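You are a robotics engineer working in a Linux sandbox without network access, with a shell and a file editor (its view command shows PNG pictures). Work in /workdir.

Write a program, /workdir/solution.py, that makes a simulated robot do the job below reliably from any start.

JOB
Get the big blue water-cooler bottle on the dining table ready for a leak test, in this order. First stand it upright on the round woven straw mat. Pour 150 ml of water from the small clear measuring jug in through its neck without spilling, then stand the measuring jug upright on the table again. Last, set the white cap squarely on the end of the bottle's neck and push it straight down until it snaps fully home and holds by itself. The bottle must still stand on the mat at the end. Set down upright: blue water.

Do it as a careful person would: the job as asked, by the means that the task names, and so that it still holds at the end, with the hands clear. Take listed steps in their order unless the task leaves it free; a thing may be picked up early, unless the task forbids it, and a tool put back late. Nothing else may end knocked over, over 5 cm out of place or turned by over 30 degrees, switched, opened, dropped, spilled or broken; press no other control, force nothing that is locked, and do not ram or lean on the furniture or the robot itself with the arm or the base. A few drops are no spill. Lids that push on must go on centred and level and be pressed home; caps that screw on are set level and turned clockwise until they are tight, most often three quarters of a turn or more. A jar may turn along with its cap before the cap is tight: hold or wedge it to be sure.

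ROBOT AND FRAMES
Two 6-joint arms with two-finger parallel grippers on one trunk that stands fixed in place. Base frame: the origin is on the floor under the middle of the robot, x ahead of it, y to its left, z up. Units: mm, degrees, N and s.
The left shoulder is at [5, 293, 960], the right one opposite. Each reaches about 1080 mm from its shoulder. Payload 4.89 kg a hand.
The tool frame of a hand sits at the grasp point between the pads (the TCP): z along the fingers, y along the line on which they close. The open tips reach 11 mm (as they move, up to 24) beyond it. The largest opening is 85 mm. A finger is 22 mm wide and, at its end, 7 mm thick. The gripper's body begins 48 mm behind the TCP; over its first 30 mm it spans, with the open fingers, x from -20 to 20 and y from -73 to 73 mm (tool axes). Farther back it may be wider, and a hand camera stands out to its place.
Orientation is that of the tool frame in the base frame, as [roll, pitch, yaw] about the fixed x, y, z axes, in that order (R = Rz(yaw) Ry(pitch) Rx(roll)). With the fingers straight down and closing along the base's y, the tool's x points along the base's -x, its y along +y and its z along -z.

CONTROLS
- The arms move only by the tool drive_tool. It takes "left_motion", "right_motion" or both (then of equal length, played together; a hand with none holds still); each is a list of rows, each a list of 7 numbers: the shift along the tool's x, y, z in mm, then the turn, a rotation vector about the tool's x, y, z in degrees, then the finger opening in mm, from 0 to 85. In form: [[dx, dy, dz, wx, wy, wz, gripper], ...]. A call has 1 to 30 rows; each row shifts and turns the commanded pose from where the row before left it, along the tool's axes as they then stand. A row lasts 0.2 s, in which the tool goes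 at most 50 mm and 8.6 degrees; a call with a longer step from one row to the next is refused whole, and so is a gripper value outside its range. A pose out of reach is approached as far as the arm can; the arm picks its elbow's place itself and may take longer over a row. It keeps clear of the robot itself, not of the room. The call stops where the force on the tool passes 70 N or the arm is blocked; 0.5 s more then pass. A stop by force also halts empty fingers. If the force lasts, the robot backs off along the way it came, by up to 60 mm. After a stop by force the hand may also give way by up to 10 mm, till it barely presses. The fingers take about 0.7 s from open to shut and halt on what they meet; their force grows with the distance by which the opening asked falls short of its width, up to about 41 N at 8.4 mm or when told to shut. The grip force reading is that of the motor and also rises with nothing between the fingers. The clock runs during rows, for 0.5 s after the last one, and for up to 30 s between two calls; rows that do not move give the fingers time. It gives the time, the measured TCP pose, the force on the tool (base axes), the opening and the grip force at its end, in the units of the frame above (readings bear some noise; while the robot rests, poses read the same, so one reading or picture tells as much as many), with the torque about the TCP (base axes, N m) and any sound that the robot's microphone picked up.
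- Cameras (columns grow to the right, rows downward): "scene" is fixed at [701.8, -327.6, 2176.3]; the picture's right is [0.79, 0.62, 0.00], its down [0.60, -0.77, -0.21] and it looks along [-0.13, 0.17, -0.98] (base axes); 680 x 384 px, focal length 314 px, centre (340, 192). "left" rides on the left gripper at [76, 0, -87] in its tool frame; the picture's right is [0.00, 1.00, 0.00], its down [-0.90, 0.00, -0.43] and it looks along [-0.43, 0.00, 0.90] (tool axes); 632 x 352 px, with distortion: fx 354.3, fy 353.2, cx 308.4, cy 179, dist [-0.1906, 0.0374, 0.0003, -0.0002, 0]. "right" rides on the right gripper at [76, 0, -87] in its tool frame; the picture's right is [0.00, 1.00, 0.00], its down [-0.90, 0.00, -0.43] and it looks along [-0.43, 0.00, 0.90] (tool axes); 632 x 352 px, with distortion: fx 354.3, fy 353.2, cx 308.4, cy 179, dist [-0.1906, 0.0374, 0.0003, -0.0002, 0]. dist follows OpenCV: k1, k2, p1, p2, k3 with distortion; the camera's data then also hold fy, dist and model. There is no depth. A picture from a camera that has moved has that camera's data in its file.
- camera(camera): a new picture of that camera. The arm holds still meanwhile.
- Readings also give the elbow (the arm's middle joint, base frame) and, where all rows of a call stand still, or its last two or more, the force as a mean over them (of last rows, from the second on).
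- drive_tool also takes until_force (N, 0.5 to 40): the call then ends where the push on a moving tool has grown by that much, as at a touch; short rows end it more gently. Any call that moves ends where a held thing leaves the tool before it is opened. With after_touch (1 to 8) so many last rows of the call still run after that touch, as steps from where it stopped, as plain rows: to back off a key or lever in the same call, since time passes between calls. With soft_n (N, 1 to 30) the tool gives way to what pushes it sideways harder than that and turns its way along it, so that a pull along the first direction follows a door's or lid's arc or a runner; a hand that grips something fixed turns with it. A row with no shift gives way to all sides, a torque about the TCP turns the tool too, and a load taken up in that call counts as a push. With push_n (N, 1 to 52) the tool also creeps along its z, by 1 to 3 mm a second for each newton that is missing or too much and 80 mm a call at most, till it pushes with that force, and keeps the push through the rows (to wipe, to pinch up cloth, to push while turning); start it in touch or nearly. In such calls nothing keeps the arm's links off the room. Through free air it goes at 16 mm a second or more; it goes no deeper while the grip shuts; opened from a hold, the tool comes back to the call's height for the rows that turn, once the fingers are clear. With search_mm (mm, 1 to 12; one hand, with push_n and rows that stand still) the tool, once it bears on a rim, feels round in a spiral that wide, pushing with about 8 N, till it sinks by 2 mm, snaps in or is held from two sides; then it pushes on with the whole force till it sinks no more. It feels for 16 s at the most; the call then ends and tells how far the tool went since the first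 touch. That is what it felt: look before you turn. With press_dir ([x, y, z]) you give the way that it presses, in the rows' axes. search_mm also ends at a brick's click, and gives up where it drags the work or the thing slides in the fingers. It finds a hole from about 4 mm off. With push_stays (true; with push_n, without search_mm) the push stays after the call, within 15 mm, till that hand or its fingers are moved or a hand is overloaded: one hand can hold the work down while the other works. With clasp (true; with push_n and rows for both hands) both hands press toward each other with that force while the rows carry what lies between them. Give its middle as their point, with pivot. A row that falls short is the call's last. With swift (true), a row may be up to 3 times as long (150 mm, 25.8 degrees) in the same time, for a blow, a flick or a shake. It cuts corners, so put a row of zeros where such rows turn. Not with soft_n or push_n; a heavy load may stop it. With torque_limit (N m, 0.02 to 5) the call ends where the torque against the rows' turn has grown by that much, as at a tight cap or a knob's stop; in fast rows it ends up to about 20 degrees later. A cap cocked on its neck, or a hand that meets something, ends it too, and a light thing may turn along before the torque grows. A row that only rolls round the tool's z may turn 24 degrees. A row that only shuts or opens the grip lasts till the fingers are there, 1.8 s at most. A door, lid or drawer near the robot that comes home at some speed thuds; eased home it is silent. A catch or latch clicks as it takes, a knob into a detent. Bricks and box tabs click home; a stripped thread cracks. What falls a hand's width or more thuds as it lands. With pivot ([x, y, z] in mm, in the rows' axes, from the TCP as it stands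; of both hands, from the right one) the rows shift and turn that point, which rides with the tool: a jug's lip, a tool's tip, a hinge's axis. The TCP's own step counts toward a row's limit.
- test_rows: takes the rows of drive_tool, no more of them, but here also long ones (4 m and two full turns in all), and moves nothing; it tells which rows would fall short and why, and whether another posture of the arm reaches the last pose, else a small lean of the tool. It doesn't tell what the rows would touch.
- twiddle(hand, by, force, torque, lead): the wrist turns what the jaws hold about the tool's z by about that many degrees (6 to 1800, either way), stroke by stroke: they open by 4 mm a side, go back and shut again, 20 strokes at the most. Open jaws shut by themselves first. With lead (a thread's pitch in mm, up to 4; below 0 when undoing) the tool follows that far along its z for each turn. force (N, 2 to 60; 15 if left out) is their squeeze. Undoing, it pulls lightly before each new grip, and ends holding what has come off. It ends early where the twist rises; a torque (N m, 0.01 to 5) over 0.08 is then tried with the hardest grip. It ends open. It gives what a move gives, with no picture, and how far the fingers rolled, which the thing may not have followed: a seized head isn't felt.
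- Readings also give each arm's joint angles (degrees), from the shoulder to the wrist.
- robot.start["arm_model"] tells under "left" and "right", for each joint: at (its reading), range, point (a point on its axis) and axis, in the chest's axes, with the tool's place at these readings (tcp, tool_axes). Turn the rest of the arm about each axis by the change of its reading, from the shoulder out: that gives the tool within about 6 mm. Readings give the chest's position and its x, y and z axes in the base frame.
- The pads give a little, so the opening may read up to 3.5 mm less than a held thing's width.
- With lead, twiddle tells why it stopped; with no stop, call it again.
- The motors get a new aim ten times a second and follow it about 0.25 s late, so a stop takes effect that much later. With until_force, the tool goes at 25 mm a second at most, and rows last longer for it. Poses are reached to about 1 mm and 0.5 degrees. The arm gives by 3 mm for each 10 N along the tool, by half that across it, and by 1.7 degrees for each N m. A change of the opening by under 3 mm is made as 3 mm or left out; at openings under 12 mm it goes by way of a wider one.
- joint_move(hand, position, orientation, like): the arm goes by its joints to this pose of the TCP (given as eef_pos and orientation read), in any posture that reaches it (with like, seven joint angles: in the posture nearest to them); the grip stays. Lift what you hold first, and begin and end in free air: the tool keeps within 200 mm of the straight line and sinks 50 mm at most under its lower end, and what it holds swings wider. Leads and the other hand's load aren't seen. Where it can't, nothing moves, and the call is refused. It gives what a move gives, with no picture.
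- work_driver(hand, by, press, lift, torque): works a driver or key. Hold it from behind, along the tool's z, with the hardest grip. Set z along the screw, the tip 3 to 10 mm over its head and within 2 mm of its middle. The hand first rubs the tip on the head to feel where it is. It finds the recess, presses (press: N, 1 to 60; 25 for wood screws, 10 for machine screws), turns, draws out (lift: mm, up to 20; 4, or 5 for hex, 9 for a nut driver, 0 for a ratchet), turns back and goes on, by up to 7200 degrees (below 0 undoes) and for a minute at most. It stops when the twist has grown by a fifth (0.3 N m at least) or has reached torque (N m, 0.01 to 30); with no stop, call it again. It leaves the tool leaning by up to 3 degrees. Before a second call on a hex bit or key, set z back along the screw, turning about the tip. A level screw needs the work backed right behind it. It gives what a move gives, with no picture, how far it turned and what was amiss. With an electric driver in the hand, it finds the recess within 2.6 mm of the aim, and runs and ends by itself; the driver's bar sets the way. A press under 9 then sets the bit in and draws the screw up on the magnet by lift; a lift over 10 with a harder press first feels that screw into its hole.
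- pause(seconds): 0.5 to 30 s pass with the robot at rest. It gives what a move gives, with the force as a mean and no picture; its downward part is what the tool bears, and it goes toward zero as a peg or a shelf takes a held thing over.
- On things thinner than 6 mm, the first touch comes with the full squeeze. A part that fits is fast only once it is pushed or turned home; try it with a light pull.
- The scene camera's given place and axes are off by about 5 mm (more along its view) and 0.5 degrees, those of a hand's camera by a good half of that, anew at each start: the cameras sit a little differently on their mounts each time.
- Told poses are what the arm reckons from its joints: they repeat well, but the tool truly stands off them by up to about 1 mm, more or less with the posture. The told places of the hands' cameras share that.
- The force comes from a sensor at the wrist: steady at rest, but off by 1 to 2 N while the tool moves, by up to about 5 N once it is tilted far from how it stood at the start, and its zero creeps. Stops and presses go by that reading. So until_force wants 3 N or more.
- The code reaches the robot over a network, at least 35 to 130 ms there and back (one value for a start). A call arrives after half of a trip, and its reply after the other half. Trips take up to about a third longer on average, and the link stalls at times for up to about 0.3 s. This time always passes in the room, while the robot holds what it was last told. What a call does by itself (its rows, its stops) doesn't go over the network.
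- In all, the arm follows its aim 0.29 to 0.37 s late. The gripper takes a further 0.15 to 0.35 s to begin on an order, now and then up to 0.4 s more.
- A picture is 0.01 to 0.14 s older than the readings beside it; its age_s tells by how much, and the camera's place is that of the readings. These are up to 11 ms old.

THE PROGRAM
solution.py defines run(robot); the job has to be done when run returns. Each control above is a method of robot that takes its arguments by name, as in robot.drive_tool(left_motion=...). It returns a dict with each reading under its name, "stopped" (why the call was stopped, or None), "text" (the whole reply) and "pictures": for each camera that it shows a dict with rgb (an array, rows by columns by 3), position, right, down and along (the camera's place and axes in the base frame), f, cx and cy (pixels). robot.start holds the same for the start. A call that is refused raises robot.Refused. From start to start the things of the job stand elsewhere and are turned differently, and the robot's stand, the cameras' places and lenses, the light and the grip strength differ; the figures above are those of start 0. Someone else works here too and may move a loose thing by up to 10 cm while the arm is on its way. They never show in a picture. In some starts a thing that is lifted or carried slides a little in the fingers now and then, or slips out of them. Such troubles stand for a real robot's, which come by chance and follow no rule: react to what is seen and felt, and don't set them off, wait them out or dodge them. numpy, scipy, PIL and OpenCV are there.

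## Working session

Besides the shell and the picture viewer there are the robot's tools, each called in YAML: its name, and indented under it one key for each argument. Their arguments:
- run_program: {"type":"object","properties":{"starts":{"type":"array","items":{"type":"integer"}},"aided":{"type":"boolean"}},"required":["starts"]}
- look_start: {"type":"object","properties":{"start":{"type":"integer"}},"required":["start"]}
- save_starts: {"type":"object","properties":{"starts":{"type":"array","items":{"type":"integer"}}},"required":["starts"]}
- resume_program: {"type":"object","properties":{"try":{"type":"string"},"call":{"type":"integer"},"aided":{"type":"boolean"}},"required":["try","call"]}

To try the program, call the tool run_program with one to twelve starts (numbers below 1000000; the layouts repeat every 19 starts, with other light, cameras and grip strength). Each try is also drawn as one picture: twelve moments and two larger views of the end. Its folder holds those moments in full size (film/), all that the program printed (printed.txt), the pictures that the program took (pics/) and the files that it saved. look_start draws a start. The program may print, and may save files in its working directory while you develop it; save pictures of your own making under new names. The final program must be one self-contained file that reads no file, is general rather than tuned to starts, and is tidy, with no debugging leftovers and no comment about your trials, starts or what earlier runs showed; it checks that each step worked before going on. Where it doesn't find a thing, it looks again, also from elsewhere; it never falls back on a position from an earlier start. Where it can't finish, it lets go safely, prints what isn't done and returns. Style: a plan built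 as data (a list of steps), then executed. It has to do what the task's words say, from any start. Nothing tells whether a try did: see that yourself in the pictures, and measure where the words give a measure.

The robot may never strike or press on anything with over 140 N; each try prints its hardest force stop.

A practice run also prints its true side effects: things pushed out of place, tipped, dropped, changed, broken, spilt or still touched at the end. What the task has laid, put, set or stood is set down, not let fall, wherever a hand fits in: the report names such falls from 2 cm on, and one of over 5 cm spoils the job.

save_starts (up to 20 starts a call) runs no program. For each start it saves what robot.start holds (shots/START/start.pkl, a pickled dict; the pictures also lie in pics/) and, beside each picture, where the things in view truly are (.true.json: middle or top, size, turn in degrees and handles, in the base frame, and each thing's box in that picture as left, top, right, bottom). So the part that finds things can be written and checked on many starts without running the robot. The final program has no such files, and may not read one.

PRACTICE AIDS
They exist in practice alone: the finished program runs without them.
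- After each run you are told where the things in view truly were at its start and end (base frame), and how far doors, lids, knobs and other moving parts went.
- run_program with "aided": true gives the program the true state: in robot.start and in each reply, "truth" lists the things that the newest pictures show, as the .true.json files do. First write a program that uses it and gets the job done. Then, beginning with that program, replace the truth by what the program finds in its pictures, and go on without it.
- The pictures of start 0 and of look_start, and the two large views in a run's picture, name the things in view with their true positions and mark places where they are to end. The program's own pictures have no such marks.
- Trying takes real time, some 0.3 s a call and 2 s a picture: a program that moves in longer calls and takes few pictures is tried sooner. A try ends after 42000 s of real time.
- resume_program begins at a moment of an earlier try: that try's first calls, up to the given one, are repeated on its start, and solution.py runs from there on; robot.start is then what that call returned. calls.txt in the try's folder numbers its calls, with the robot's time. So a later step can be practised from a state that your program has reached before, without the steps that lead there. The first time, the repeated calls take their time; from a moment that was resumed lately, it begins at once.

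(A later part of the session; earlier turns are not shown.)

```bash
cd /workdir; ls; ls dev; ls runs | tail -20; cat runs/070_start1049/log.txt | tail -30
```

```text
__pycache__
ana
dev
dev_old
pics
runs
shots
solution.py
start0
base.py
build.sh
cam.py
depths.txt
dry.txt
dv.py
e1.py
e10.py
e11.py
e12.py
e13.py
e14.py
e15.py
e16.py
e17.py
e18.py
e19.py
e2.py
e20.py
e21.py
e22.py
e23.py
e24.py
e25.py
e26.py
e27.py
e28.py
e29.py
e3.py
e4.py
e5.py
e6.py
e7.py
e8.py
e9.py
ecommon.py
fake.py
fake2.py
fk.sh
height.txt
layouts.pkl
mont.py
mpk.py
p1_geom.py
p2_motion.py
p2_motion.r057
p3_vision.py
p4_find.py
p4_find.r057
p5_job.bak57
p5_job.py
p5_job.r057
p5_job_069.py
par.txt
skip.txt
solution_new.py
solution_r057.py
solution_r062.py
tail.py
068_start1044
068_start1045
068_start1046
068_start1047
068_start1052
068_start1055
068_start138
069_start1048
069_start1049
069_start1050
069_start1051
069_start1053
069_start1054
069_start1056
069_start1057
069_start1058
069_start1061
069_start1064
069_start138
070_start1049
      fallen 1 199.4 [840.7 199.7 755. ] [-0. -0. -1.] truth ([841.0, 201.0, 771.0], 180, -33.0)
      fallen 2 202.8 [839.8 200.2 755. ] [-0. -0. -1.] truth ([841.0, 201.0, 771.0], 180, -33.0)
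Could not take the cap: there is no place for the cap that both hands reach.
      fallen 4 223.9 [839.9 200.3 755. ] [-0. -0. -1.] truth ([841.0, 201.0, 771.0], 180, -33.0)
Could not take the cap: there is no place for the cap that both hands reach.
Not done
```

```bash
cd /workdir/dev; diff p5_job_069.py p5_job.py; wc -l p*.py; cat build.sh; cat e29.py
```

```text
18c18
<         self.first_view = Picture(robot.start["pictures"]["scene"])
---
>         self.table_view = Picture(robot.start["pictures"]["scene"])
582a583,585
>     def views():
>         return views_of(cell.place["cap"] + UP * CAP_HEIGHT, 0, (90, 70, 55), 215)
> 
588c591,609
<     cell.home_in(cell.left, "cap", lambda: views_of(cell.place["cap"] + UP * CAP_HEIGHT, 0, (90, 70, 55), 215))
---
>     cell.home_in(cell.right if cell.left.best(views(), cell.posts()) is None else cell.left, "cap", views)
> 
> 
> def hand_for_cap(cell):
>     """The left hand; or the right one, to fetch the cap from behind the bottle to where both hands reach."""
>     def can_take(arm, foot, axis, least):
>         posts = cell.posts(cap=None)
>         return any(arm.rate(path, posts, 40.0, **AT_CAP) > least for path, _ in cap_grasps(foot, axis, 180))
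> 
>     for arm in (cell.right, cell.left):
>         if can_take(cell.left, cell.place["cap"], cell.cap_axis, 0.36):
>             return cell.left
>         arm.park(cell.posts())
>     cell.table_view = cell.scene()
>     for spot in bare_spots(cell, cell.table_view, "cap", 65):
>         if all(can_take(arm, spot, UP, 0.9) for arm in cell.arms):
>             cell.cap_home = spot
>             return cell.right
>     raise Trouble("there is no place for the cap that both hands reach")
596,597c617
<     """Pick the cap up by its closed end; if only its open end can be taken, first lay it down another way."""
<     arm = cell.left
---
>     """Get the cap into the left hand by its closed end; till that can be done, take it and lay it down anew."""
600c620,621
<     for _ in range(3):
---
>     for _ in range(4):
>         arm = hand_for_cap(cell)
610c631
<         if by_closed_end(arm):
---
>         if arm is cell.left and by_closed_end(arm):
627c648
< def turning_place(cell):
---
> def turning_place(cell, arm):
629,630c650,651
<     arm, posts = cell.left, cell.posts()
<     for foot in bare_spots(cell, cell.first_view, "cap", 65):
---
>     posts = cell.posts()
>     for foot in bare_spots(cell, cell.table_view, "cap", 65):
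633,634c654,655
<             if all(arm.rate(path, posts, 40.0, **AT_CAP) > 0.9
<                    for path in (way_down(arm, frame), cap_grasps(foot, axis, 0)[0][0])):
---
>             if (arm.rate(way_down(arm, frame), posts, 40.0, **AT_CAP) > 0.9
>                     and cell.left.rate(cap_grasps(foot, axis, 0)[0][0], posts, 40.0, alone=True, **AT_CAP) > 0.9):
641c662,663
<     arm, upright = cell.left, by_closed_end(cell.left)
---
>     arm = cell.left if cell.left.holds == "cap" else cell.right
>     upright = by_closed_end(arm)
643c665
<               if upright else [turning_place(cell)])
---
>               if upright else [turning_place(cell, arm)])
   163 p1_geom.py
   305 p2_motion.py
   158 p3_vision.py
   285 p4_find.py
   839 p5_job.py
   817 p5_job_069.py
  2567 total
#!/bin/bash
cd /workdir/dev; cat p1_geom.py p2_motion.py p3_vision.py p4_find.py p5_job.py ${1:+tail.py $1} > ../solution.py
import os
DRY = True
class Logged:
    def __init__(s, f, g=None): s.f = f; s.g = g or f; s.__name__ = f.__name__
    def __eq__(s, o): return o is s.f or o is s
    def __call__(s, cell):
        g = lambda c: s.g(c); g.__name__ = s.__name__
        step(cell, g); report2(cell, s.f)
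def report2(cell, f):
    if f is true_camera: log('    mount', cell.left.mount * [1, 1, 1, 10, 10, 10])
    if f is gauge_water: log('    volume', round(cell.volume, 1), 'top view', round(volume_under(cell.water[2] - TABLE), 1))
    if f in (seat_cap, check_result):
        t = thing(cell.robot.truth, ' cap'); log('    cap', t and (t['centre'], t['tilt'], t['foot_top_z']), 'neck', cell.neck)
def dry_pour(cell):
    arm = cell.left
    cell.rest = cell.volume
_Cell = Cell
class Cell(_Cell):
    def __init__(s, robot): _Cell.__init__(s, robot); robot.cell = s
_push = Arm.push_down
def push_logged(s, force, *a, **k):
    _push(s, force, *a, **k); show(s, f'push {force}')
Arm.push_down = push_logged
_fm = find_motion
def find_motion(picture, tint, outline, pivot, axes, reach):
    t = time.process_time(); m = _fm(picture, tint, outline, pivot, axes, reach)
    log('      motion', reach, None if m is None else (apply(m, pivot) - pivot, Rotation.from_matrix(m[:3, :3]).as_rotvec(degrees=True)), 'cpu', round(time.process_time() - t, 2)); return m
PLAN = [p._replace(action=Logged(p.action, dry_pour if DRY and p.action is pour else None)) for p in PLAN]
_run = run
import glob
_ffc = find_fallen_cap
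def find_fallen_cap(picture, near, reach, posts):
    return told('fallen', _ffc(picture, near, reach, posts))
_flc = follow_lying_cap
def follow_lying_cap(*a): return told('follow', _flc(*a))
def told(tag, r):
    t = thing(SPY[0].truth, ' cap')
    log('     ', tag, SPY[0].n, SPY[0].state['t'], *(r or [None]), 'truth', t and (t['centre'], t['tilt'], t['yaw'])); return r
SPY = []
_put = put_cap
def put_cap(cell):
    _put(cell); log('      put', cell.state['t'], cell.place['cap'], cell.cap_axis)
PUT_DOWN['cap'] = put_cap
def plan_from(cell, index, robot, stop=None):
    actions = [step.action for step in PLAN]; setbacks = collections.Counter()
    while index < (stop or len(PLAN)):
        st = PLAN[index]
        try:
            if st.wanted(cell): st.action(cell)
            index += 1
        except (Trouble, robot.Refused) as trouble:
            print(f"Could not {st.aim}: {trouble}.")
            setbacks[st.aim] += 1
            if not let_go(cell) or setbacks[st.aim] == 2:
                print("Not done"); return
            index = actions.index(getattr(trouble, "back_to", None) or st.retry_from)
    print('done')
def run(robot):
    src, tag = open('/workdir/dev/par.txt').read().split()
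    if 'scene' not in robot.start.get('pictures', {}):
        robot.start['pictures'] = pickle.load(open(glob.glob(f'/workdir/runs/{src}/v01_scene*')[0], 'rb'))['pictures']
    names = [s.action.__name__ for s in PLAN]
    cell = begin(robot, sorted(glob.glob(f'/workdir/runs/{src}/st_*_{tag}.pkl'))[0]); SPY.append(cell.robot)
    cell.left.opening = 80.0
    cell.lose_cap()
    plan_from(cell, names.index('take_cap'), robot)
    raise SystemExit('experiment only')
```

```bash
cd /workdir/dev; cp solution_r062.py ../solution.py; sed -n 1,420p p5_job.py
```

```text
# ---------------------------------------------------------------- the work place

# Each standing thing as a stack of upright posts: radius and height.
POSTS = {"bottle": [(BOTTLE_RADIUS, 352), (103, 385), (38, 420), (NECK_RADIUS + 1, BOTTLE_HEIGHT + 1)],
         "jug": [(RIM_RADIUS + 1, JUG_HEIGHT)], "cap": [(CAP_RADIUS, CAP_HEIGHT)], "mat": []}
# The floor for clearances where the fingers have to come close to the table.
GRASP_FLOOR = TABLE - 22


class Cell:
    """The robot and what it knows about the things on the table."""

    def __init__(self, robot):
        self.robot, self.state = robot, dict(robot.start)
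        self.arms = self.left, self.right = [Arm(self, hand) for hand in HANDS]
        self.table_view = Picture(robot.start["pictures"]["scene"])
        self.place = {}                         # the foot of each thing
        self.handle = self.lip = None           # headings of the jug's handle, and of its lip when it was taken
        self.water = None                       # the middle of the water's surface in the jug
        self.volume = self.rest = None          # ml in the jug, and ml that are to stay in it
        self.pour_yaw = self.way_in = None      # the heading of the pour, and the left tool's path to it
        self.lookout = self.backdrop = None     # the right tool's pose beside the neck, and its empty view
        self.cap_axis = UP                      # toward the cap's closed end; None while the cap is lost
        self.cap_home = None                    # where the cap is to be put down after a fall
        self.snapped = False

    def note(self, reply):
        self.state.update(reply)
        self.snapped |= any(line.startswith("heard") and "snap" in line for line in reply["text"].splitlines())
        return reply

    @property
    def neck(self):
        """The middle of the end of the bottle's neck."""
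        return self.place["bottle"] + UP * BOTTLE_HEIGHT

    def scene(self):
        return Picture(self.robot.camera(camera="scene")["pictures"]["scene"])

    def posts(self, **instead):
        """The standing things as upright posts; a thing may be put elsewhere, or left out with None."""
        held = {arm.holds: None for arm in self.arms}
        posts = []
        for name, foot in {**self.place, **held, **instead}.items():
            if foot is not None:
                posts += [(foot, radius, foot[2] + top) for radius, top in POSTS[name]]
                if name == "jug":
                    grip = foot if self.handle is None else foot + heading(self.handle) * 70
                    posts.append((grip, 90 if self.handle is None else 18, TABLE + BAR_HEIGHT + 6))
        return posts

    def overviews(self):
        """Pictures of the whole table: the scene camera's, again with the arms aside, then the hands' own."""
        if not self.place:
            yield self.scene()
        for arm in self.arms:
            arm.park(self.posts())
            yield self.scene()
        for arm, y in ((self.left, 400), (self.right, -250), (self.left, 100)):
            arm.travel(viewpoint([720, y, TABLE], 0, 80, 720), self.posts())
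            yield arm.view()
            arm.park(self.posts())

    def survey(self, *names):
        """Find things anywhere on the table."""
        missing = list(names)
        for picture in self.overviews():
            for name in list(missing):
                others = self.posts(**dict.fromkeys(missing)) if name in ("cap", "jug") else ()
                reach = np.add(TABLE_REACH, (0, 80 * self.fallen(name)))
                if self.locate(picture, name, at(TABLE_MIDDLE, TABLE), reach, others):
                    missing.remove(name)
            if not missing:
                return
        raise Trouble(f"the {' and the '.join(missing)} cannot be seen")

    def fallen(self, name):
        return name == "cap" and self.cap_home is not None

    def locate(self, picture, name, near, reach, posts):
        """Update a thing's place from a picture; tell whether it was seen."""
        if self.fallen(name):
            return self.note_cap(find_fallen_cap(picture, near, reach, posts))
        foot, _ = find(picture, name, near, reach, posts)
        if foot is not None:
            self.place[name] = foot
        return foot is not None

    def lose_cap(self):
        self.cap_axis, self.cap_home = None, self.place["cap"]

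    def note_cap(self, found):
        if found:
            self.place["cap"], self.cap_axis = found
        return bool(found)

    def see(self, picture, name):
        """As `locate`, with a hand camera, near where the thing was."""
        if name == "jug":
            near = find_rim(picture, self.place[name], 125)
            return near is not None and self.locate(picture, name, near, 8, ())
        return self.locate(picture, name, self.place[name], 125, ())

    def see_cap(self, picture, name):
        """As `see`, from where the fingers go in to take the cap."""
        lying = abs(self.cap_axis[2]) < 0.5
        followed = lying and self.note_cap(follow_lying_cap(picture, self.place[name], self.cap_axis))
        return followed or self.see(picture, name)

    def see_jug(self, picture, name):
        """As `see`, from above, with the surface of the jug's water and the heading of its handle."""
        self.water = find_water(picture, self.place[name], 125)
        if self.water is not None:
            self.place[name] = at(self.water, TABLE)
        elif not self.see(picture, name):
            return False
        handle = find_handle(picture, self.place[name])
        if handle is not None:
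            self.handle = handle
        return handle is not None

    def home_in(self, arm, name, choices, see=None, instead=None, **how):
        """Go to the start of the best of `choices()` and look, until the thing stands where that path expects it.

        Returns the picture, and the path shifted to where the thing was last seen.
        """
        for attempt in range(6):
            path = arm.best(choices(), self.posts(**(instead or {})), **how)
            if path is None:
                raise Trouble(f"the {name} is out of the {arm.hand} hand's reach")
            expected, axis = self.place[name], self.cap_axis
            arm.travel(path[0], self.posts())
            picture = arm.view()
            if not (see or self.see)(picture, name):
                arm.shun()
                if attempt % 2:
                    self.survey(name)
            elif gap(expected, self.place[name]) < 30 and (name != "cap" or axis @ self.cap_axis > 0.99):
                return picture, np.array([moved(tool, self.place[name] - expected) for tool in path])
        raise Trouble(f"the {name} was not seen clearly")

    def reach_for(self, arm, name, choices, see=None):
        """Bring the open fingers up to a thing; returns the path that was chosen for taking it."""
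        arm.opening = OPENINGS[name]
        return self.home_in(arm, name, choices, see, instead={name: None}, floor=GRASP_FLOOR)[1]


def views_of(target, yaw, downs, distance, leeway=180, flips=(False,)):
    """One-pose paths that look at a point: the nearer to this heading and to the first of the dips, the better."""
    return [(viewpoint(target, yaw + off, down, distance, flip)[None], abs(off) / leeway / 3 + rank / 6)
            for rank, down in enumerate(downs) for off in np.linspace(-leeway, leeway, 13) for flip in flips]


# ---------------------------------------------------------------- getting ready

def find_things(cell):
    cell.survey("bottle", "mat", "cap", "jug")


def true_camera(cell):
    """Look at the cap from three sides to learn how the left hand's camera sits on its mount."""
    arm, pictures, caps = cell.left, [], []
    for yaw, downs in ((85, (62, 80, 100, 118)), (0, (90, 70, 110)), (-85, (62, 80, 100))):
        picture, _ = cell.home_in(arm, "cap",
                                  lambda: views_of(cell.place["cap"] + UP * CAP_HEIGHT, yaw, downs, 215, 36))
        pictures.append(picture)
        caps.append(cell.place["cap"])
    found, misfit = true_mount(pictures, caps)
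    if misfit > 2.0:
        raise Trouble("the views of the cap do not agree")
    arm.mount, cell.place["cap"] = found[:6], at(found[6:8], TABLE)


def ease_of_taking(cell, name, foot):
    """How well a thing at this place stays clear of the bottle, and can be taken once that is on the mat."""
    way = np.linspace(cell.place["bottle"], cell.place["mat"], 40)
    own = cell.posts(**{**dict.fromkeys(cell.place), name: foot})
    if min(gap(xy, centre) - radius for xy, radius, _ in own for centre in way) < BOTTLE_RADIUS + 15:
        return 0.0
    choices, margin = (cap_grasps(foot, UP, 105), 55.0) if name == "cap" else (jug_grasps(foot, cell.handle), 30.0)
    posts = cell.posts(**{name: None, "bottle": cell.place["mat"]})
    return max(cell.left.rate(path, posts, margin, opening=OPENINGS[name], alone=True, floor=0.0)
               for path, _ in choices)


def bare_spots(cell, picture, name, size):
    """Spots of bare table top with room for a thing of this radius, the nearest to its place first."""
    places = spots(cell.place[name][:2], 450, 30, TABLE)
    places = places[bare_wood(picture, places, size) & (np.abs(places[:, :2] - TABLE_MIDDLE) < TABLE_REACH).all(1)]
    others = cell.posts(**{name: None}) + [(cell.place["mat"], MAT_RADIUS + 50, np.inf)]
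    places = places[room_around(places + UP * size, size, others) >= 0]
    return sorted(places, key=lambda spot: gap(spot, cell.place[name]))


def free_place(cell, name, size):
    """The nearest bare spot from which a thing of this radius is easily taken."""
    cell.left.park(cell.posts())
    for place in bare_spots(cell, cell.scene(), name, size):
        if ease_of_taking(cell, name, place) > 0.9:
            return place
    raise Trouble(f"there is no free place for the {name}")


def make_room(cell):
    """Shift the cap and the jug if the bottle would strike them, or keep the hand from them."""
    look_into_jug(cell)
    watch_mat(cell)
    for name, take, put, size, least in (("cap", take_cap, put_cap, 60, 0.7), ("jug", take_jug, put_jug, 100, 0.38)):
        if cell.fallen(name) or ease_of_taking(cell, name, cell.place[name]) < least:
            spot = free_place(cell, name, size)
            take(cell)
            cell.place[name] = spot
            put(cell)


# ---------------------------------------------------------------- the bottle

NECK_GRIP_HEIGHT, CARRY_HEIGHT = BOTTLE_HEIGHT - 25, 32.0
# How far off the mat's middle the bottle may stand.
ON_MAT = 18.0


def watch_mat(cell):
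    """Put the left camera where it sees the mat, also while the bottle comes down on it."""
    cell.home_in(cell.left, "mat", lambda: views_of(cell.place["mat"], -80, [52], 640, 60, (False, True)),
                 instead={"bottle": cell.place["mat"]}, enough=90.0)


def bottle_ways(bottle, mat):
    """Paths for the right hand: in to the neck, over to the mat, and out again."""
    ways = []
    for yaw, swing in itertools.product(range(10, 110, 10), range(-15, 61, 15)):
        start = pose(bottle + UP * NECK_GRIP_HEIGHT, aim(yaw, 40))
        end = pose(mat + UP * (NECK_GRIP_HEIGHT + MAT_HEIGHT), aim(yaw + swing, 40))
        ways.append((np.array([backed(start, 110), *between(start, end, 4), backed(end, 110)]), abs(swing) / 400))
    return ways


def place_bottle(cell):
    """Carry the bottle by its neck, just above the table, and stand it on the middle of the mat."""
    arm, planned = cell.right, cell.place["mat"]
    watch_mat(cell)
    path = cell.reach_for(arm, "bottle", lambda: bottle_ways(cell.place["bottle"], cell.place["mat"]))
    arm.feel_along(path[:2])
    arm.grasp("bottle", pose(cell.place["bottle"]))
    unladen = arm.read("ft_force")[2]
    arm.shift(UP * CARRY_HEIGHT, 45)
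    for _ in range(7):
        arm.check_hold()
        if unladen - arm.read("ft_force")[2] < 3:
            raise Trouble("the bottle does not hang in the fingers")
        cell.see(cell.left.view(), "mat")
        if gap(cell.place["mat"], planned) > 30:
            raise Trouble("the mat is not where it was", make_room)
        if gap(arm.tool[:3, 3], cell.place["mat"]) < 6:
            put_bottle(cell, TABLE + MAT_HEIGHT)
            cell.see(cell.left.view(), "mat")
            return
        arm.creep([pose(cell.place["mat"] + UP * (NECK_GRIP_HEIGHT + CARRY_HEIGHT), path[-1, :3, :3])], 5.0)
    raise Trouble("something is in the bottle's way", make_room)


def put_bottle(cell, height=TABLE):
    arm = cell.right
    arm.set_down(height)
    cell.place["bottle"] = at(arm.held[:3, 3], height)
    arm.release(110)


def off_mat(cell):
    return gap(cell.place["bottle"], cell.place["mat"]) > ON_MAT


def gauge_neck(cell):
    """Measure the neck from two sides with the left camera; the bottle must stand upright on the mat."""
    cell.right.park(cell.posts())
    arm, foot = cell.left, at(cell.place["bottle"], TABLE + MAT_HEIGHT)
    along = bearing(foot - arm.kin.base)
    pictures, tools = [], []
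    for yaw in (along - 80, along):
        path = arm.best(views_of(foot + UP * (BOTTLE_HEIGHT - 20), yaw, [18], 225, 24, (True, False)), cell.posts())
        if path is None:
            raise Trouble("the neck cannot be seen from two sides")
        arm.travel(path[0], cell.posts())
        pictures.append(arm.view())
        tools.append(arm.tool)
    foot = find_neck(pictures, foot)
    if foot is None:
        arm.shunned += tools
        cell.survey("bottle")
        raise Trouble("the neck is not seen over the mat")
    cell.place["bottle"] = foot
    if off_mat(cell):
        raise Trouble("the bottle does not stand on the middle of the mat")


def watch_neck(cell):
    """Choose the heading of the pour, and put the right camera where it sees that from the side."""
    arm, foot = cell.right, cell.place["bottle"]
    toward = bearing(cell.left.kin.base - foot)

    def merit(off):
        sweep = np.array([tipped(cell.neck, toward + off, tilt) for tilt in (50, 65, 88)])
        rates = [cell.left.rate(sweep @ jug_grip(side), cell.posts(), 10.0, opening=5, alone=True) for side in (-1, 1)]
        return min(rates) - abs(off) / 150

    cell.pour_yaw = toward + max(range(-30, 31, 10), key=merit)
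    middle = cell.neck + UP * 45 - heading(cell.pour_yaw) * 25
    views = [view for flip, lift in ((False, -35), (True, 35))
             for view in views_of(middle + UP * lift, cell.pour_yaw - 90, [14], 320, 18, (flip,))]
    path = arm.best(views, cell.posts())
    if path is None:
        raise Trouble("the right hand cannot watch the neck")
    arm.mount = np.zeros(6)
    arm.travel(path[0], cell.posts())
    picture = arm.view()
    offset = neck_offset(picture, foot)
    if offset is None or np.abs(offset / [14, 14, 2.5]).max() > 1:
        arm.shun()
        raise Trouble("the neck is not where it was measured")
    arm.mount[:3] = -picture.axes @ (picture.axes[0] * offset[0] + UP * offset[1])
    cell.lookout, cell.backdrop = path[0], picture


def side_view(cell):
    """The right camera's picture from beside the neck."""
    arm = cell.right
    if np.linalg.norm((arm.tool - cell.lookout)[:3, 3]) > 10:
        arm.travel(cell.lookout, cell.posts())
    return arm.view()


def neck_view(cell):
    """A side view, which must show the neck where it was measured."""
    picture = side_view(cell)
    offset = neck_offset(picture, cell.place["bottle"])
    if offset is None or np.abs(offset[:2]).max() > 2.0:
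        raise Trouble("the neck is not where it was measured", gauge_neck)
    return picture


# ---------------------------------------------------------------- the jug

PINCH_RADIUS, PINCH_HEIGHT = 42.5, 94.0
# How far the wall may slide out of the pinch and still be held firmly; the degrees by which the jug sags in it.
SLIDE_ROOM, SAG = 24.0, 2.0


def jug_frame(foot, lip):
    """A standing jug's frame: x points to the part of the rim that serves as its lip."""
    return pose(foot, turn(UP, lip))


def jug_grip(side, lean=0.0):
    """The tool's pose in that frame: fingers down astride the wall opposite the lip, the camera to one side."""
    return pose([-PINCH_RADIUS, 0, PINCH_HEIGHT], turn([1, 0, 0], lean) @ aim(90 * side, 90))


def jug_grasps(foot, handle, toward=None):
    """Paths down to the wall beside the handle and up again, best with the lip toward a heading."""
    grasps = []
    for off, side, lean in itertools.product((-110, -80, -50, 50, 80, 110), (-1, 1), (0, -18, 18)):
        lip = handle + 180 + off
        tool = jug_frame(foot, lip) @ jug_grip(side, lean)
        penalty = abs(lean) / 50 + abs(off) / 500 + (0 if toward is None else abs(wrap(lip - toward)) / 500)
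        grasps.append((np.array([backed(tool, 83), tool, moved(tool, UP * 130)]), penalty))
    return grasps


def look_into_jug(cell):
    arm = cell.left
    arm.opening = 85.0
    return cell.home_in(arm, "jug", lambda: views_of(cell.place["jug"] + UP * JUG_HEIGHT, 0, (90, 84), 250),
                        cell.see_jug)[0]


def gauge_water(cell):
    """Measure the water in the standing jug, from above and at a slant."""
    arm = cell.left
    above = look_into_jug(cell)
    path = None if cell.water is None else arm.best(
        views_of(cell.water + UP * 15, cell.handle + 90, (45, 55, 65), 215), cell.posts())
    if path is None:
        arm.shun()
        raise Trouble("the water in the jug cannot be seen from two sides")
    arm.travel(path[0], cell.posts())
    views = [(picture, "teal", water_outline) for picture in (above, arm.view())]
    water, share = fit(views, cell.water, 30, (9, 4, 2))
    _, slant_share = fit(views[1:], water, 0.001, (2,))
    if share < 0.45 or slant_share < 0.29:
        arm.shun()
        raise Trouble("the views of the water do not agree")
    cell.volume = volume_under(water[2] - TABLE)
    if cell.rest is None and cell.volume < POUR_ML:
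        raise Trouble("there is too little water in the jug")


def sagged(arm):
    """The held jug's pose, allowing for its sag in the pinch."""
    pinch, sag = arm.tool[:3, 3], turn(arm.held[:3, 1], SAG)
    return pose(pinch - sag @ pinch, sag) @ arm.held


def check_pinch(arm):
    """Feel that the jug is held, and see with the hand's own camera that it has not slid to the fingertips."""
    arm.check_hold()
    slide = find_slide(arm.view(masked=False), sagged(arm))
    if slide is not None and slide > SLIDE_ROOM:
        arm.grip = arm.grip @ pose(-UP * slide)
        raise Trouble("the jug has slid far in the fingers")


def take_jug(cell):
    """Pinch the jug's wall: held so, it cannot swing in the fingers as it would on its handle."""
    arm, stood = cell.left, cell.place["jug"]
    path = cell.reach_for(arm, "jug", lambda: jug_grasps(cell.place["jug"], cell.handle, cell.pour_yaw))
    if gap(cell.place["jug"], stood) > 15:
        arm.shun()
```

```bash
cd /workdir/dev; sed -n 420,840p p5_job.py
```

```text
        arm.shun()
        raise Trouble("the jug is not where its handle was seen")
    arm.feel_along(path[:2])
    cell.lip = bearing(cell.place["jug"] - arm.tool[:3, 3])
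    arm.grasp("jug", jug_frame(cell.place["jug"], cell.lip))
    arm.shift(UP * 130, 110)
    check_pinch(arm)


def put_jug(cell):
    """Stand the jug upright at its place, turned much as it was."""
    arm, posts = cell.left, cell.posts()
    if arm.held[2, 2] < 0.95:
        passed = np.linalg.norm((cell.way_in - arm.tool)[:, :3, 3], axis=1).argmin()
        arm.follow(cell.way_in[passed::-1], 220, 38)
    stands = [(jug_frame(cell.place["jug"], cell.lip + off) @ np.linalg.inv(arm.grip), abs(off) / 200)
              for off in range(-180, 180, 15)]
    path = arm.best([(np.array([moved(tool, UP * 130), tool]), penalty) for tool, penalty in stands],
                    posts, floor=TABLE - 70)
    if path is None:
        raise Trouble("the jug's place is out of reach")
    arm.travel(path[0], posts, 220, 40)
    arm.check_hold()
    arm.set_down(TABLE)
    cell.handle += bearing(arm.held[:3, 0]) - cell.lip
    arm.release(83)


# ---------------------------------------------------------------- pouring

LIP = np.array([RIM_RADIUS, 0, JUG_HEIGHT])
# A flow (ml/s) that neither dribbles nor spreads wider than the neck, and the water's height over the lip at it.
FLOW, HEAD = 34.0, 5.5
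# What still runs out (ml) while the jug is tipped back.
RUN_ON = 6.0
# The lip's place short of the neck's middle, and the gap between the jug's wall and the neck's rim.
LIP_SHORT, WALL_GAP = 5.0, 4.0
# A shortfall (ml) that is surely more than the error of measuring.
SHORTFALL = 22.0


def volume_under(level):
    """Millilitres in the upright jug, filled to this height above its foot."""
    return math.pi * (bore(level) ** 3 - bore(JUG_FLOOR) ** 3) / BORE_TAPER / 3000


def tilt_for(volume, head):
    """The tilt at which so much water stands this high above the jug's lip."""
    tilts = np.radians(np.arange(100, 20, -0.5))[:, None]
    slices = np.linspace(JUG_FLOOR, JUG_HEIGHT, 243)
    edge = bore(JUG_HEIGHT) + ((slices - JUG_HEIGHT) * np.cos(tilts) - head) / np.sin(tilts)
    u = np.clip(edge / bore(slices), -1, 1)
    wet = bore(slices) ** 2 * (np.arccos(u) - u * np.sqrt(1 - u * u))
    return np.interp(volume, wet.mean(1) * (JUG_HEIGHT - JUG_FLOOR) / 1000, np.degrees(tilts[:, 0]))


def tipped(neck, yaw, tilt):
    """The jug's pose with its lip just over the neck and its wall clear of the neck's rim."""
    over = WALL_GAP + (NECK_RADIUS - LIP_SHORT) / math.tan(math.radians(np.clip(tilt + SAG, 40, 90)))
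    R = turn(UP, yaw) @ turn([0, 1, 0], tilt)
    return pose(neck + UP * over - heading(yaw) * LIP_SHORT - R @ LIP, R)


def pouring(cell, tilt, shift=(0, 0, 0)):
    """The left tool's pose for that."""
    return moved(tipped(cell.neck, cell.pour_yaw, tilt), shift) @ np.linalg.inv(cell.left.grip)


def water_owed(cell):
    return cell.rest is None or cell.volume - cell.rest > SHORTFALL


def way_to_neck(cell):
    """From upright beside the bottle, up and over to its neck, tilting well short of pouring."""
    ready, ways = min(tilt_for(cell.volume, 0) - 9, 58), []

    def beside(share, off, out, up):
        return pouring(cell, ready * share, heading(cell.pour_yaw - off) * out + UP * up)

    for start, off in itertools.product(((90, 190, 70), (70, 230, 0), (45, 290, -130), (35, 310, -210)), (90, 60, 38)):
        way = [beside(0, *start), beside(0.7, off, 170, 40), beside(1, max(off, 70), 85, 24), beside(1, 0, 0, 22)]
        path = np.concatenate([between(a, b, 3)[:-1] for a, b in zip(way, way[1:])] + [way[-1:]])
        ways.append((path, (90 - off) / 500))
    return cell.left.best(ways, cell.posts(), enough=14.0)


def bring_jug(cell):
    """Bring the jug's lip over the neck, and see from the side how the jug now sits in the fingers."""
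    arm = cell.left
    way = way_to_neck(cell)
    if way is None:
        raise Trouble("there is no way to the neck with the jug")
    cell.way_in = way
    arm.travel(way[0], cell.posts(), 150, 30)
    neck_view(cell)
    check_pinch(arm)
    arm.follow(way[1:], 120, 18)
    arm.check_hold()
    picture, jug = neck_view(cell), arm.held
    picture.rgb -= cell.backdrop.rgb * np.median((picture.rgb + 5) / (cell.backdrop.rgb + 5))
    pinch, guess = arm.tool[:3, 3], sagged(arm) @ pose(-UP * 16)
    slip = find_motion(picture, None, jug_outline(guess, picture.eye), pinch, jug[:3, [0, 2, 1]].T, (5, 28, 2))
    if slip is None:
        cell.right.shun()
        raise Trouble("the jug is not seen over the neck", watch_neck)
    slid = apply(slip @ guess, LIP) - apply(jug, LIP)
    arm.grip = np.linalg.inv(arm.tool) @ moved(jug, slid)
    if np.linalg.norm(slid) > SLIDE_ROOM:
        raise Trouble("the jug has slid far in the fingers")


def pour(cell):
    """Tip the jug about its lip in one steady sweep, up to the tilt that leaves the right rest in it."""
    arm = cell.left
    brink = tilt_for(cell.volume, 0) - 4
    arm.line(pouring(cell, brink), 40, 10)
    arm.check_hold()
    if cell.rest is None:
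        cell.rest = cell.volume - POUR_ML
    rows = min(round((cell.volume - cell.rest) / FLOW / 0.2), 24)
    steady = tilt_for(np.linspace(cell.volume, cell.rest + RUN_ON, rows + 1), HEAD)
    tilts = [*np.linspace(brink, steady[0], 4)[1:-1], *steady, steady[-1] - 8, steady[-1] - 16]
    stopped = arm.drive(arm.rows_through([pouring(cell, tilt) for tilt in tilts]))["stopped"]
    if stopped:
        raise Trouble(f"the pour was stopped: {stopped}")


def check_amount(cell):
    """The jug must stand on the table again, with as much less water in it as was to be poured."""
    gauge_water(cell)
    print(f"About {POUR_ML + cell.rest - cell.volume:.0f} ml have been poured.")
    if water_owed(cell):
        raise Trouble("too little was poured", take_jug)


# ---------------------------------------------------------------- the cap

CAP_GRIP_HEIGHT = 24.0
# How far the cap slides down over the neck; how far shut fingers reach beyond the TCP, and their width.
CAP_DEPTH, FINGERTIPS, FINGER_WIDTH = 28.0, 24.0, 22.0
# How readily the arm gives along the tool's axes; a push that allows for it has no sideways part.
GIVE = (0.5, 0.5, 1.0)
# How clearances are reckoned with the fingers round the cap on the table.
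AT_CAP = dict(load=NO_LOAD, opening=OPENINGS["cap"], floor=GRASP_FLOOR)


def cap_grasps(foot, axis, leeway):
    """Paths in to the cap and up with it; the closed end is the better one to take."""
    if abs(axis[2]) < 0.5:
        middle, off = foot + UP * CAP_RADIUS, CAP_GRIP_HEIGHT - CAP_HEIGHT / 2
        tools = [(pose(middle + end * off, aim(bearing(-end), down, flip=True)), rank + (down - 55) / 150)
                 for rank, end in enumerate((axis, -axis)) for down in (55, 65)]
    else:
        height, dips = CAP_GRIP_HEIGHT, [(45, False), (58, False)]
        if axis[2] < 0:
            height, dips = CAP_GRIP_HEIGHT + 5, [(35, False), (25, False), (55, True), (65, True)]
        tools = [(pose(foot + UP * height, aim(yaw, *dip)), abs(yaw) / 300 + rank / 11.5)
                 for yaw in range(-leeway, leeway + 1, 15) for rank, dip in enumerate(dips)]
    return [(np.array([backed(tool, 65), tool, moved(tool, UP * 90)]), penalty) for tool, penalty in tools]


def seek_cap(cell):
    """Find the cap that has left the fingers (on the neck, below the hand or anywhere), and see how it lies."""
    def views():
        return views_of(cell.place["cap"] + UP * CAP_HEIGHT, 0, (90, 70, 55), 215)

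    over_neck = cell.lookout is not None and gap(cell.left.tool[:3, 3], cell.neck) < BOTTLE_RADIUS
    if cell.cap_axis is None and over_neck and cap_is_on(cell):
        raise Trouble("it has slid down over the neck", press_cap)
    if cell.cap_axis is None and not cell.see(cell.left.view(), "cap"):
        cell.survey("cap")
    cell.home_in(cell.right if cell.left.best(views(), cell.posts()) is None else cell.left, "cap", views)


def hand_for_cap(cell):
    """The left hand; or the right one, to fetch the cap from behind the bottle to where both hands reach."""
    def can_take(arm, foot, axis, least):
        posts = cell.posts(cap=None)
        return any(arm.rate(path, posts, 40.0, **AT_CAP) > least for path, _ in cap_grasps(foot, axis, 180))

    for arm in (cell.right, cell.left):
        if can_take(cell.left, cell.place["cap"], cell.cap_axis, 0.36):
            return cell.left
        arm.park(cell.posts())
    cell.table_view = cell.scene()
    for spot in bare_spots(cell, cell.table_view, "cap", 65):
        if all(can_take(arm, spot, UP, 0.9) for arm in cell.arms):
            cell.cap_home = spot
            return cell.right
    raise Trouble("there is no place for the cap that both hands reach")


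def by_closed_end(arm):
    return arm.grip[2, 2] < 0


def take_cap(cell):
    """Get the cap into the left hand by its closed end; till that can be done, take it and lay it down anew."""
    if cell.fallen("cap"):
        seek_cap(cell)
    for _ in range(4):
        arm = hand_for_cap(cell)
        path = cell.reach_for(arm, "cap", lambda: cap_grasps(cell.place["cap"], cell.cap_axis, 180), cell.see_cap)
        arm.feel_along(path[:2])
        across, ahead = arm.tool[:3, 1:3].T
        frame = cap_frame(cell.place["cap"], unit(cell.cap_axis - across * (cell.cap_axis @ across)), ahead)
        if cell.fallen("cap"):
            cell.place["cap"] = cell.cap_home
        arm.grasp("cap", frame)
        arm.shift(UP * 90, 150)
        arm.check_hold()
        if arm is cell.left and by_closed_end(arm):
            return
        put_cap(cell)
    raise Trouble("the cap cannot be taken by its closed end")


def cap_held_at(cell, foot, yaw):
    """The left tool's pose that holds the cap level with its foot at this point."""
    return pose(foot, turn(UP, yaw)) @ np.linalg.inv(cell.left.grip)


def way_down(arm, frame):
    """The path that puts the held cap down in this frame and leaves it."""
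    tool = frame @ np.linalg.inv(arm.grip)
    return np.array([moved(tool, UP * 90), tool, backed(tool, 65)])


def turning_place(cell, arm):
    """The frame in which the cap, held by its open end, can be laid down and then taken by the closed one."""
    posts = cell.posts()
    for foot in bare_spots(cell, cell.table_view, "cap", 65):
        for axis in heading(np.arange(0, 360, 30)):
            frame = cap_frame(foot, axis, -UP)
            if (arm.rate(way_down(arm, frame), posts, 40.0, **AT_CAP) > 0.9
                    and cell.left.rate(cap_grasps(foot, axis, 0)[0][0], posts, 40.0, alone=True, **AT_CAP) > 0.9):
                return frame
    raise Trouble("there is no place to turn the cap over")


def put_cap(cell):
    """Stand the cap at its place, or lay it on its side if it is held by its open end."""
    arm = cell.left if cell.left.holds == "cap" else cell.right
    upright = by_closed_end(arm)
    frames = ([cap_frame(cell.place["cap"], UP, ahead) for ahead in heading(np.arange(-105, 106, 15))]
              if upright else [turning_place(cell, arm)])
    path = arm.best([(way_down(arm, frame), 0) for frame in frames], cell.posts(), **AT_CAP)
    if path is None:
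        raise Trouble("the cap's place is out of reach")
    frame = path[1] @ arm.grip
    arm.travel(path[0], cell.posts())
    arm.check_hold()
    arm.set_down(frame[2, 3])
    cell.note_cap((at(apply(frame, UP * CAP_HEIGHT / 2), TABLE), frame[:3, 2]))
    if upright:
        cell.cap_home = None
    arm.release(65)


def bring_cap(cell):
    """Hold the cap level above the neck."""
    arm = cell.left
    tools = [cap_held_at(cell, cell.neck, yaw) for yaw in range(-105, 46, 15)]
    path = arm.best([(np.array([moved(tool, UP * 40), moved(tool, -UP * CAP_DEPTH)]), 0) for tool in tools],
                    cell.posts(bottle=cell.place["bottle"] - UP * 60), load=NO_LOAD, opening=2 * CAP_RADIUS)
    if path is None:
        raise Trouble("the neck is out of reach with the cap")
    arm.travel(path[0], cell.posts())
    arm.check_hold()


def sight_cap(cell):
    """See how the cap sits in the fingers: from the side, and along that line of sight with the hand's own camera."""
    arm = cell.left
    side, own, width = neck_view(cell), arm.view(masked=False), arm.read("width")
    cap = arm.held
    slip = find_motion(side, "pale", cap_outline(squeezed(cap, width), side.eye), arm.tool[:3, 3],
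                       (side.axes[0], UP, cap[:3, 1]), (9, 14, 12))
    if slip is None:
        cell.right.shun()
        raise Trouble("the cap is not seen over the neck", watch_neck)
    cap = slip @ cap
    rim = ring(UP * CAP_HEIGHT, CAP_RADIUS, 120)
    far_rim = apply(squeezed(cap, width), rim[rim[:, 0, 0] > 10])
    slip = find_motion(own, "pale", far_rim, cap[:3, 3], (cap[:3, 1], cap[:3, 0], UP), (5, 10, 0.5))
    if slip is not None:
        sight = np.cross(UP, side.axes[0])
        cap = moved(cap, sight * ((slip @ cap - cap)[:3, 3] @ sight))
    arm.grip = np.linalg.inv(arm.tool) @ cap


def cap_is_on(cell):
    """Whether the side view shows the cap, white all over, level and right down on the upright bottle's neck."""
    picture, foot = side_view(cell), cell.neck - UP * CAP_DEPTH
    motion = find_motion(picture, "pale", cap_outline(pose(foot), picture.eye), foot,
                         (picture.axes[0], UP, np.cross(UP, picture.axes[0])), (9, 14, 9))
    across = foot + picture.axes[0] * np.linspace(-20, 20, 11)[:, None]
    wall, _ = picture.project(across + UP * np.linspace(4, 24, 5)[:, None, None])
    now, bare = (sample(view.layers("pale", 1.5)[0], wall) for view in (picture, cell.backdrop))
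    if motion is None or now.min() < 1.5 * np.median(bare):
        return False
    seen = apply(motion, foot)
    return gap(seen, foot) < 9 and abs(seen[2] - foot[2]) < 4.5 and motion[2, 2] > 0.996


def seat_cap(cell):
    """Lower the cap over the neck, feeling round if it bears on the rim, and let go of it."""
    arm = cell.left

    def down():
        return arm.held[2, 3] < cell.neck[2] - CAP_DEPTH + 6

    for aside in ([0, 0, 0], [0, 2.5, 0], [0, -2.5, 0], [2.5, 0, 0]):
        sight_cap(cell)
        arm.line(cap_held_at(cell, cell.neck + UP * 5 + aside, bearing(arm.held[:3, 0])), 80)
        for force in (4.0, 6.0):
            if not down():
                arm.touch_down(CAP_DEPTH + 8, force, 3.0)
        if not down():
            arm.push_down(6, 2, search_mm=7)
        arm.check_hold()
        if down():
            arm.release(60)
            return
        arm.shift(UP * (cell.neck[2] + 40 - arm.held[2, 3]), 60)
    raise Trouble("the cap does not go over the neck", gauge_neck)


def press_cap(cell):
    """Push the seated cap straight down with the shut fingertips until it is heard to snap home."""
    arm = cell.left
    if not cap_is_on(cell):
        cell.lose_cap()
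        raise Trouble("the cap does not sit squarely on the neck", take_cap)
    top, choices = cell.neck + UP * (CAP_HEIGHT - CAP_DEPTH), []
    for yaw, down in itertools.product(range(-105, 46, 15), (90, 65, 55, 45)):
        R = aim(yaw, down)
        tool = pose(top - R @ [0 if down == 90 else -FINGER_WIDTH / 2, 0, FINGERTIPS], R)
        choices.append((np.array([moved(tool, UP * 40), tool]), (90 - down) / 100))
    path = arm.best(choices, cell.posts(bottle=None), opening=0)
    if path is None:
        raise Trouble("the cap cannot be pushed from above")
    arm.travel(path[0], cell.posts())
    arm.opening = 0.0
    arm.line(moved(path[1], UP * 10), 100)
    met = arm.touch_down(18, 4.0, 3.0)
    for force, rows in ((32, 6), (52, 12)):
        if met and not cell.snapped:
            arm.push_down(force, rows, GIVE)
    arm.follow([path[0], moved(path[0], heading(bearing(arm.kin.base - top)) * 130)], 150)
    if not cell.snapped:
        raise Trouble("the cap was not heard to snap")


def check_result(cell):
    if not cap_is_on(cell):
        raise Trouble("the cap is not seen home on the upright bottle")


# ---------------------------------------------------------------- the plan

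Step = collections.namedtuple("Step", "aim action retry_from wanted", defaults=[lambda cell: True])

PLAN = [
    Step("find the things", find_things, find_things),
    Step("true the left camera", true_camera, true_camera),
    Step("make room for the bottle", make_room, make_room),
    Step("stand the bottle on the mat", place_bottle, place_bottle, off_mat),
    Step("check the bottle on the mat", gauge_neck, place_bottle),
    Step("set a camera beside the neck", watch_neck, gauge_neck),
    Step("measure the water in the jug", gauge_water, gauge_water, water_owed),
    Step("take the jug", take_jug, gauge_water, water_owed),
    Step("bring the jug to the neck", bring_jug, gauge_water, water_owed),
    Step("pour 150 ml into the bottle", pour, gauge_water, water_owed),
    Step("stand the jug on the table", put_jug, check_amount, lambda cell: cell.left.holds == "jug"),
    Step("check the amount poured", check_amount, check_amount),
    Step("take the cap", take_cap, take_cap),
    Step("bring the cap to the neck", bring_cap, take_cap),
    Step("set the cap on the neck", seat_cap, take_cap),
    Step("press the cap home", press_cap, press_cap, lambda cell: not cell.snapped),
    Step("check the capped bottle", check_result, check_result),
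]
ATTEMPTS = 5
PUT_DOWN = {"bottle": put_bottle, "jug": put_jug, "cap": put_cap}


def let_go(cell):
    """Put down what the hands hold, or open them and draw back where they have lost it; tell whether they are free."""
    for arm, _ in itertools.product(cell.arms, range(3)):
        try:
            if arm.holds and arm.holding():
                PUT_DOWN[arm.holds](cell)
            elif arm.holds:
                if arm.holds == "cap":
                    cell.lose_cap()
                if arm.held[2, 3] < TABLE + 200:
                    cell.place[arm.holds] = at(arm.held[:3, 3], TABLE)
                arm.release(110 if arm.holds == "bottle" else 70)
        except (Trouble, cell.robot.Refused) as trouble:
            print(f"Trouble in letting go: {trouble}.")
    return not any(arm.holds for arm in cell.arms)


def run(robot):
    cell, actions = Cell(robot), [step.action for step in PLAN]
    setbacks, index = collections.Counter(), 0
    while index < len(PLAN):
        step = PLAN[index]
        try:
            if step.wanted(cell):
                step.action(cell)
            index += 1
        except (Trouble, robot.Refused) as trouble:
            print(f"Could not {step.aim}: {trouble}.")
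            setbacks[step.aim] += 1
            if not let_go(cell) or setbacks[step.aim] == ATTEMPTS:
                print("Not done: " + "; ".join(later.aim for later in PLAN[index:]) + ".")
                return
            index = actions.index(getattr(trouble, "back_to", None) or step.retry_from)
    print("The bottle stands on the mat, filled and capped.")
```

```bash
cd /workdir; ls runs/070_start1049 runs/070_start1049/pics runs/070_start1049/film | head -70; cat dev/tail.py | head -90; cat /tmp/reach3.py 2>/dev/null | head -50
```

```text
runs/070_start1049:
calls.txt
film
film.png
log.txt
pics
printed.txt
solution.py
v01_left_take_cap.pkl
v02_left_take_cap.pkl
v03_scene_take_cap.pkl
v04_left_take_cap.pkl
v05_scene_take_cap.pkl

runs/070_start1049/film:
00_0s.png
01_16s.png
02_39s.png
03_52s.png
04_76s.png
05_101s.png
06_129s.png
07_147s.png
08_177s.png
09_199s.png
10_227s.png
11_232s.png

runs/070_start1049/pics:
105_left.json
105_left.png
107_left.json
107_left.png
111_scene.json
111_scene.png
113_left.json
113_left.png
117_scene.json
117_scene.png


# ================================================================ development only
import pickle, time, builtins
LOG = open('log.txt', 'w', buffering=1)
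def log(*a, **k): builtins.print(*a, file=LOG)
def print(*a, **k): log(*a); builtins.print(*a)
np.set_printoptions(precision=1, suppress=True, linewidth=200)
def thing(tr, n):
    l = [t for t in (tr or []) if n in t['name']]
    return l[0] if l else None
class Spy:
    def __init__(s, robot):
        s.r = robot; s.start = robot.start; s.n = 0; s.tag = ''; s.state = dict(robot.start); s.t0 = time.time(); s.truth = None; s.cell = None; s.k = 0
    def __getattr__(s, name):
        f = getattr(s.r, name)
        if not callable(f) or name == 'Refused': return f
        def g(**k):
            r = f(**k); s.k += 1
            if name == 'camera':
                s.n += 1; s.truth = r.get('truth')
                c = s.cell
                pickle.dump(dict(pictures=r['pictures'], truth=r.get('truth'), state={k: v for k, v in s.state.items() if k not in ('pictures', 'arm_model')},
                                 cell=dict(place=dict(c.place), handle=c.handle, pour_yaw=c.pour_yaw, mount=[a.mount.copy() for a in c.arms], grip=[a.grip for a in c.arms], tool=[a.tool for a in c.arms])),
                            open(f'v{s.n:02d}_{k["camera"]}_{s.tag}.pkl', 'wb'))
            else:
                s.state.update(r)
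                extra = [l for l in r['text'].split('\n') if not l.startswith(('t:', 'left_', 'right_', 'chest', 'left joints', 'right joints'))]
                if extra: log('      ', r.get('t'), [e[:260] for e in extra])
            return r
        return g
def show(arm, tag):
    log('   ', tag, 't', arm.cell.state['t'], arm.read('eef_pos'), arm.read('orientation'), 'F', arm.read('ft_force'), 'M', arm.read('moment') * 100, 'w', arm.read('width'), arm.read('grip_force'))
def step(cell, f):
    spy = cell.robot; spy.tag = f.__name__; g0 = cell.left.grip
    f(cell)
    err = {}
    for k, n in (('bottle', 'gallon'), ('mat', 'mat'), ('cap', ' cap'), ('jug', 'measuring')):
        t = thing(spy.truth, n)
        if t and k in cell.place:
            c = np.array(t['centre'], float) - (21 * heading(t['yaw']) if k == 'jug' else 0)
            if k not in (cell.left.holds, cell.right.holds): err[k] = (cell.place[k] - c)[:2].round(1).tolist()
    save(cell, f.__name__)
    log(f.__name__, 'call', spy.k, 't', cell.state['t'], 'wall', round(time.time() - spy.t0), err, flush=True)
    if g0 is not None and cell.left.grip is not None and g0 is not cell.left.grip:
        d = cell.left.grip @ np.linalg.inv(g0); log('    slip', d[:3, 3], Rotation.from_matrix(d[:3, :3]).as_rotvec(degrees=True))
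def save(cell, tag):
    d = {k: v for k, v in vars(cell).items() if k not in ('robot', 'state', 'arms', 'left', 'right', 'backdrop', 'first_view', 'table_view')}
    pickle.dump(dict(cell=d, backdrop=cell.backdrop and vars(cell.backdrop), k=cell.robot.k,
                     arms=[{k: getattr(a, k) for k in ('opening', 'mount', 'holds', 'grip', 'load')} for a in cell.arms]), open(f'st_{cell.robot.k:03d}_{tag}.pkl', 'wb'))
def begin(robot, path=None):
    spy = Spy(robot); cell = spy.cell = Cell(spy)
    if path:
        d = pickle.load(open(path, 'rb')); vars(cell).update(d['cell']); spy.k = d['k']
        if d['backdrop']: cell.backdrop = Picture.__new__(Picture); vars(cell.backdrop).update(d['backdrop'])
        for a, v in zip(cell.arms, d['arms']): vars(a).update(v)
    return cell
def report(cell, f):
    if f is true_camera: print('    mount', cell.left.mount * [1, 1, 1, 10, 10, 10])
    if f is watch_neck: print('    mount', cell.right.mount * [1, 1, 1, 10, 10, 10])
    if f is gauge_water: print('    volume', round(cell.volume, 1), 'top view', round(volume_under(cell.water[2] - TABLE), 1))
    if f is take_jug: show(cell.left, 'jug'); print('    pre', cell.water is not None and round(volume_under(cell.water[2] - TABLE), 1)); cell.left.view(); print('   ', thing(cell.robot.truth, 'measuring'))
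    if f is take_cap: show(cell.left, 'cap')
    if f is bring_jug: show(cell.left, 'ready'); print('    tilt', np.degrees(np.arccos(cell.left.held[2, 2])).round(1), ready_tilt(cell).round(1), thing(cell.robot.truth, 'measuring'))
exec(open('/tmp/reach.py').read().split("def best")[0])
def best(arm,ch,posts,enough=30.):
    b=-1
    for p,_ in ch:
        b=max(b,arm.rate(p,posts,enough,alone=True,**AT_CAP))
        if b>0.8: break
    return b
def one(n):
    c,home=mk(n); posts=c.posts(); rows=[]
    for x in range(1000,400,-70):
        row=''
        for y in range(560,-500,-70):
            f=at([x,y],TABLE)
            if gap(f,c.place['bottle'])<200: row+='o'; continue
            g=cap_grasps(f,UP,180); l=best(c.left,g,posts)>.7; r=best(c.right,g,posts)>.7
            row+='#' if l and r else 'L' if l else 'r' if r else '.'
        rows.append(row)
    return rows
if __name__=='__main__':
    from multiprocessing import Pool
    with Pool(4) as P: A=P.map(one,range(18))
    for k in range(0,18,6):
        for i in range(len(A[0])): print('   '.join(a[i] for a in A[k:k+6]))
        print()
```

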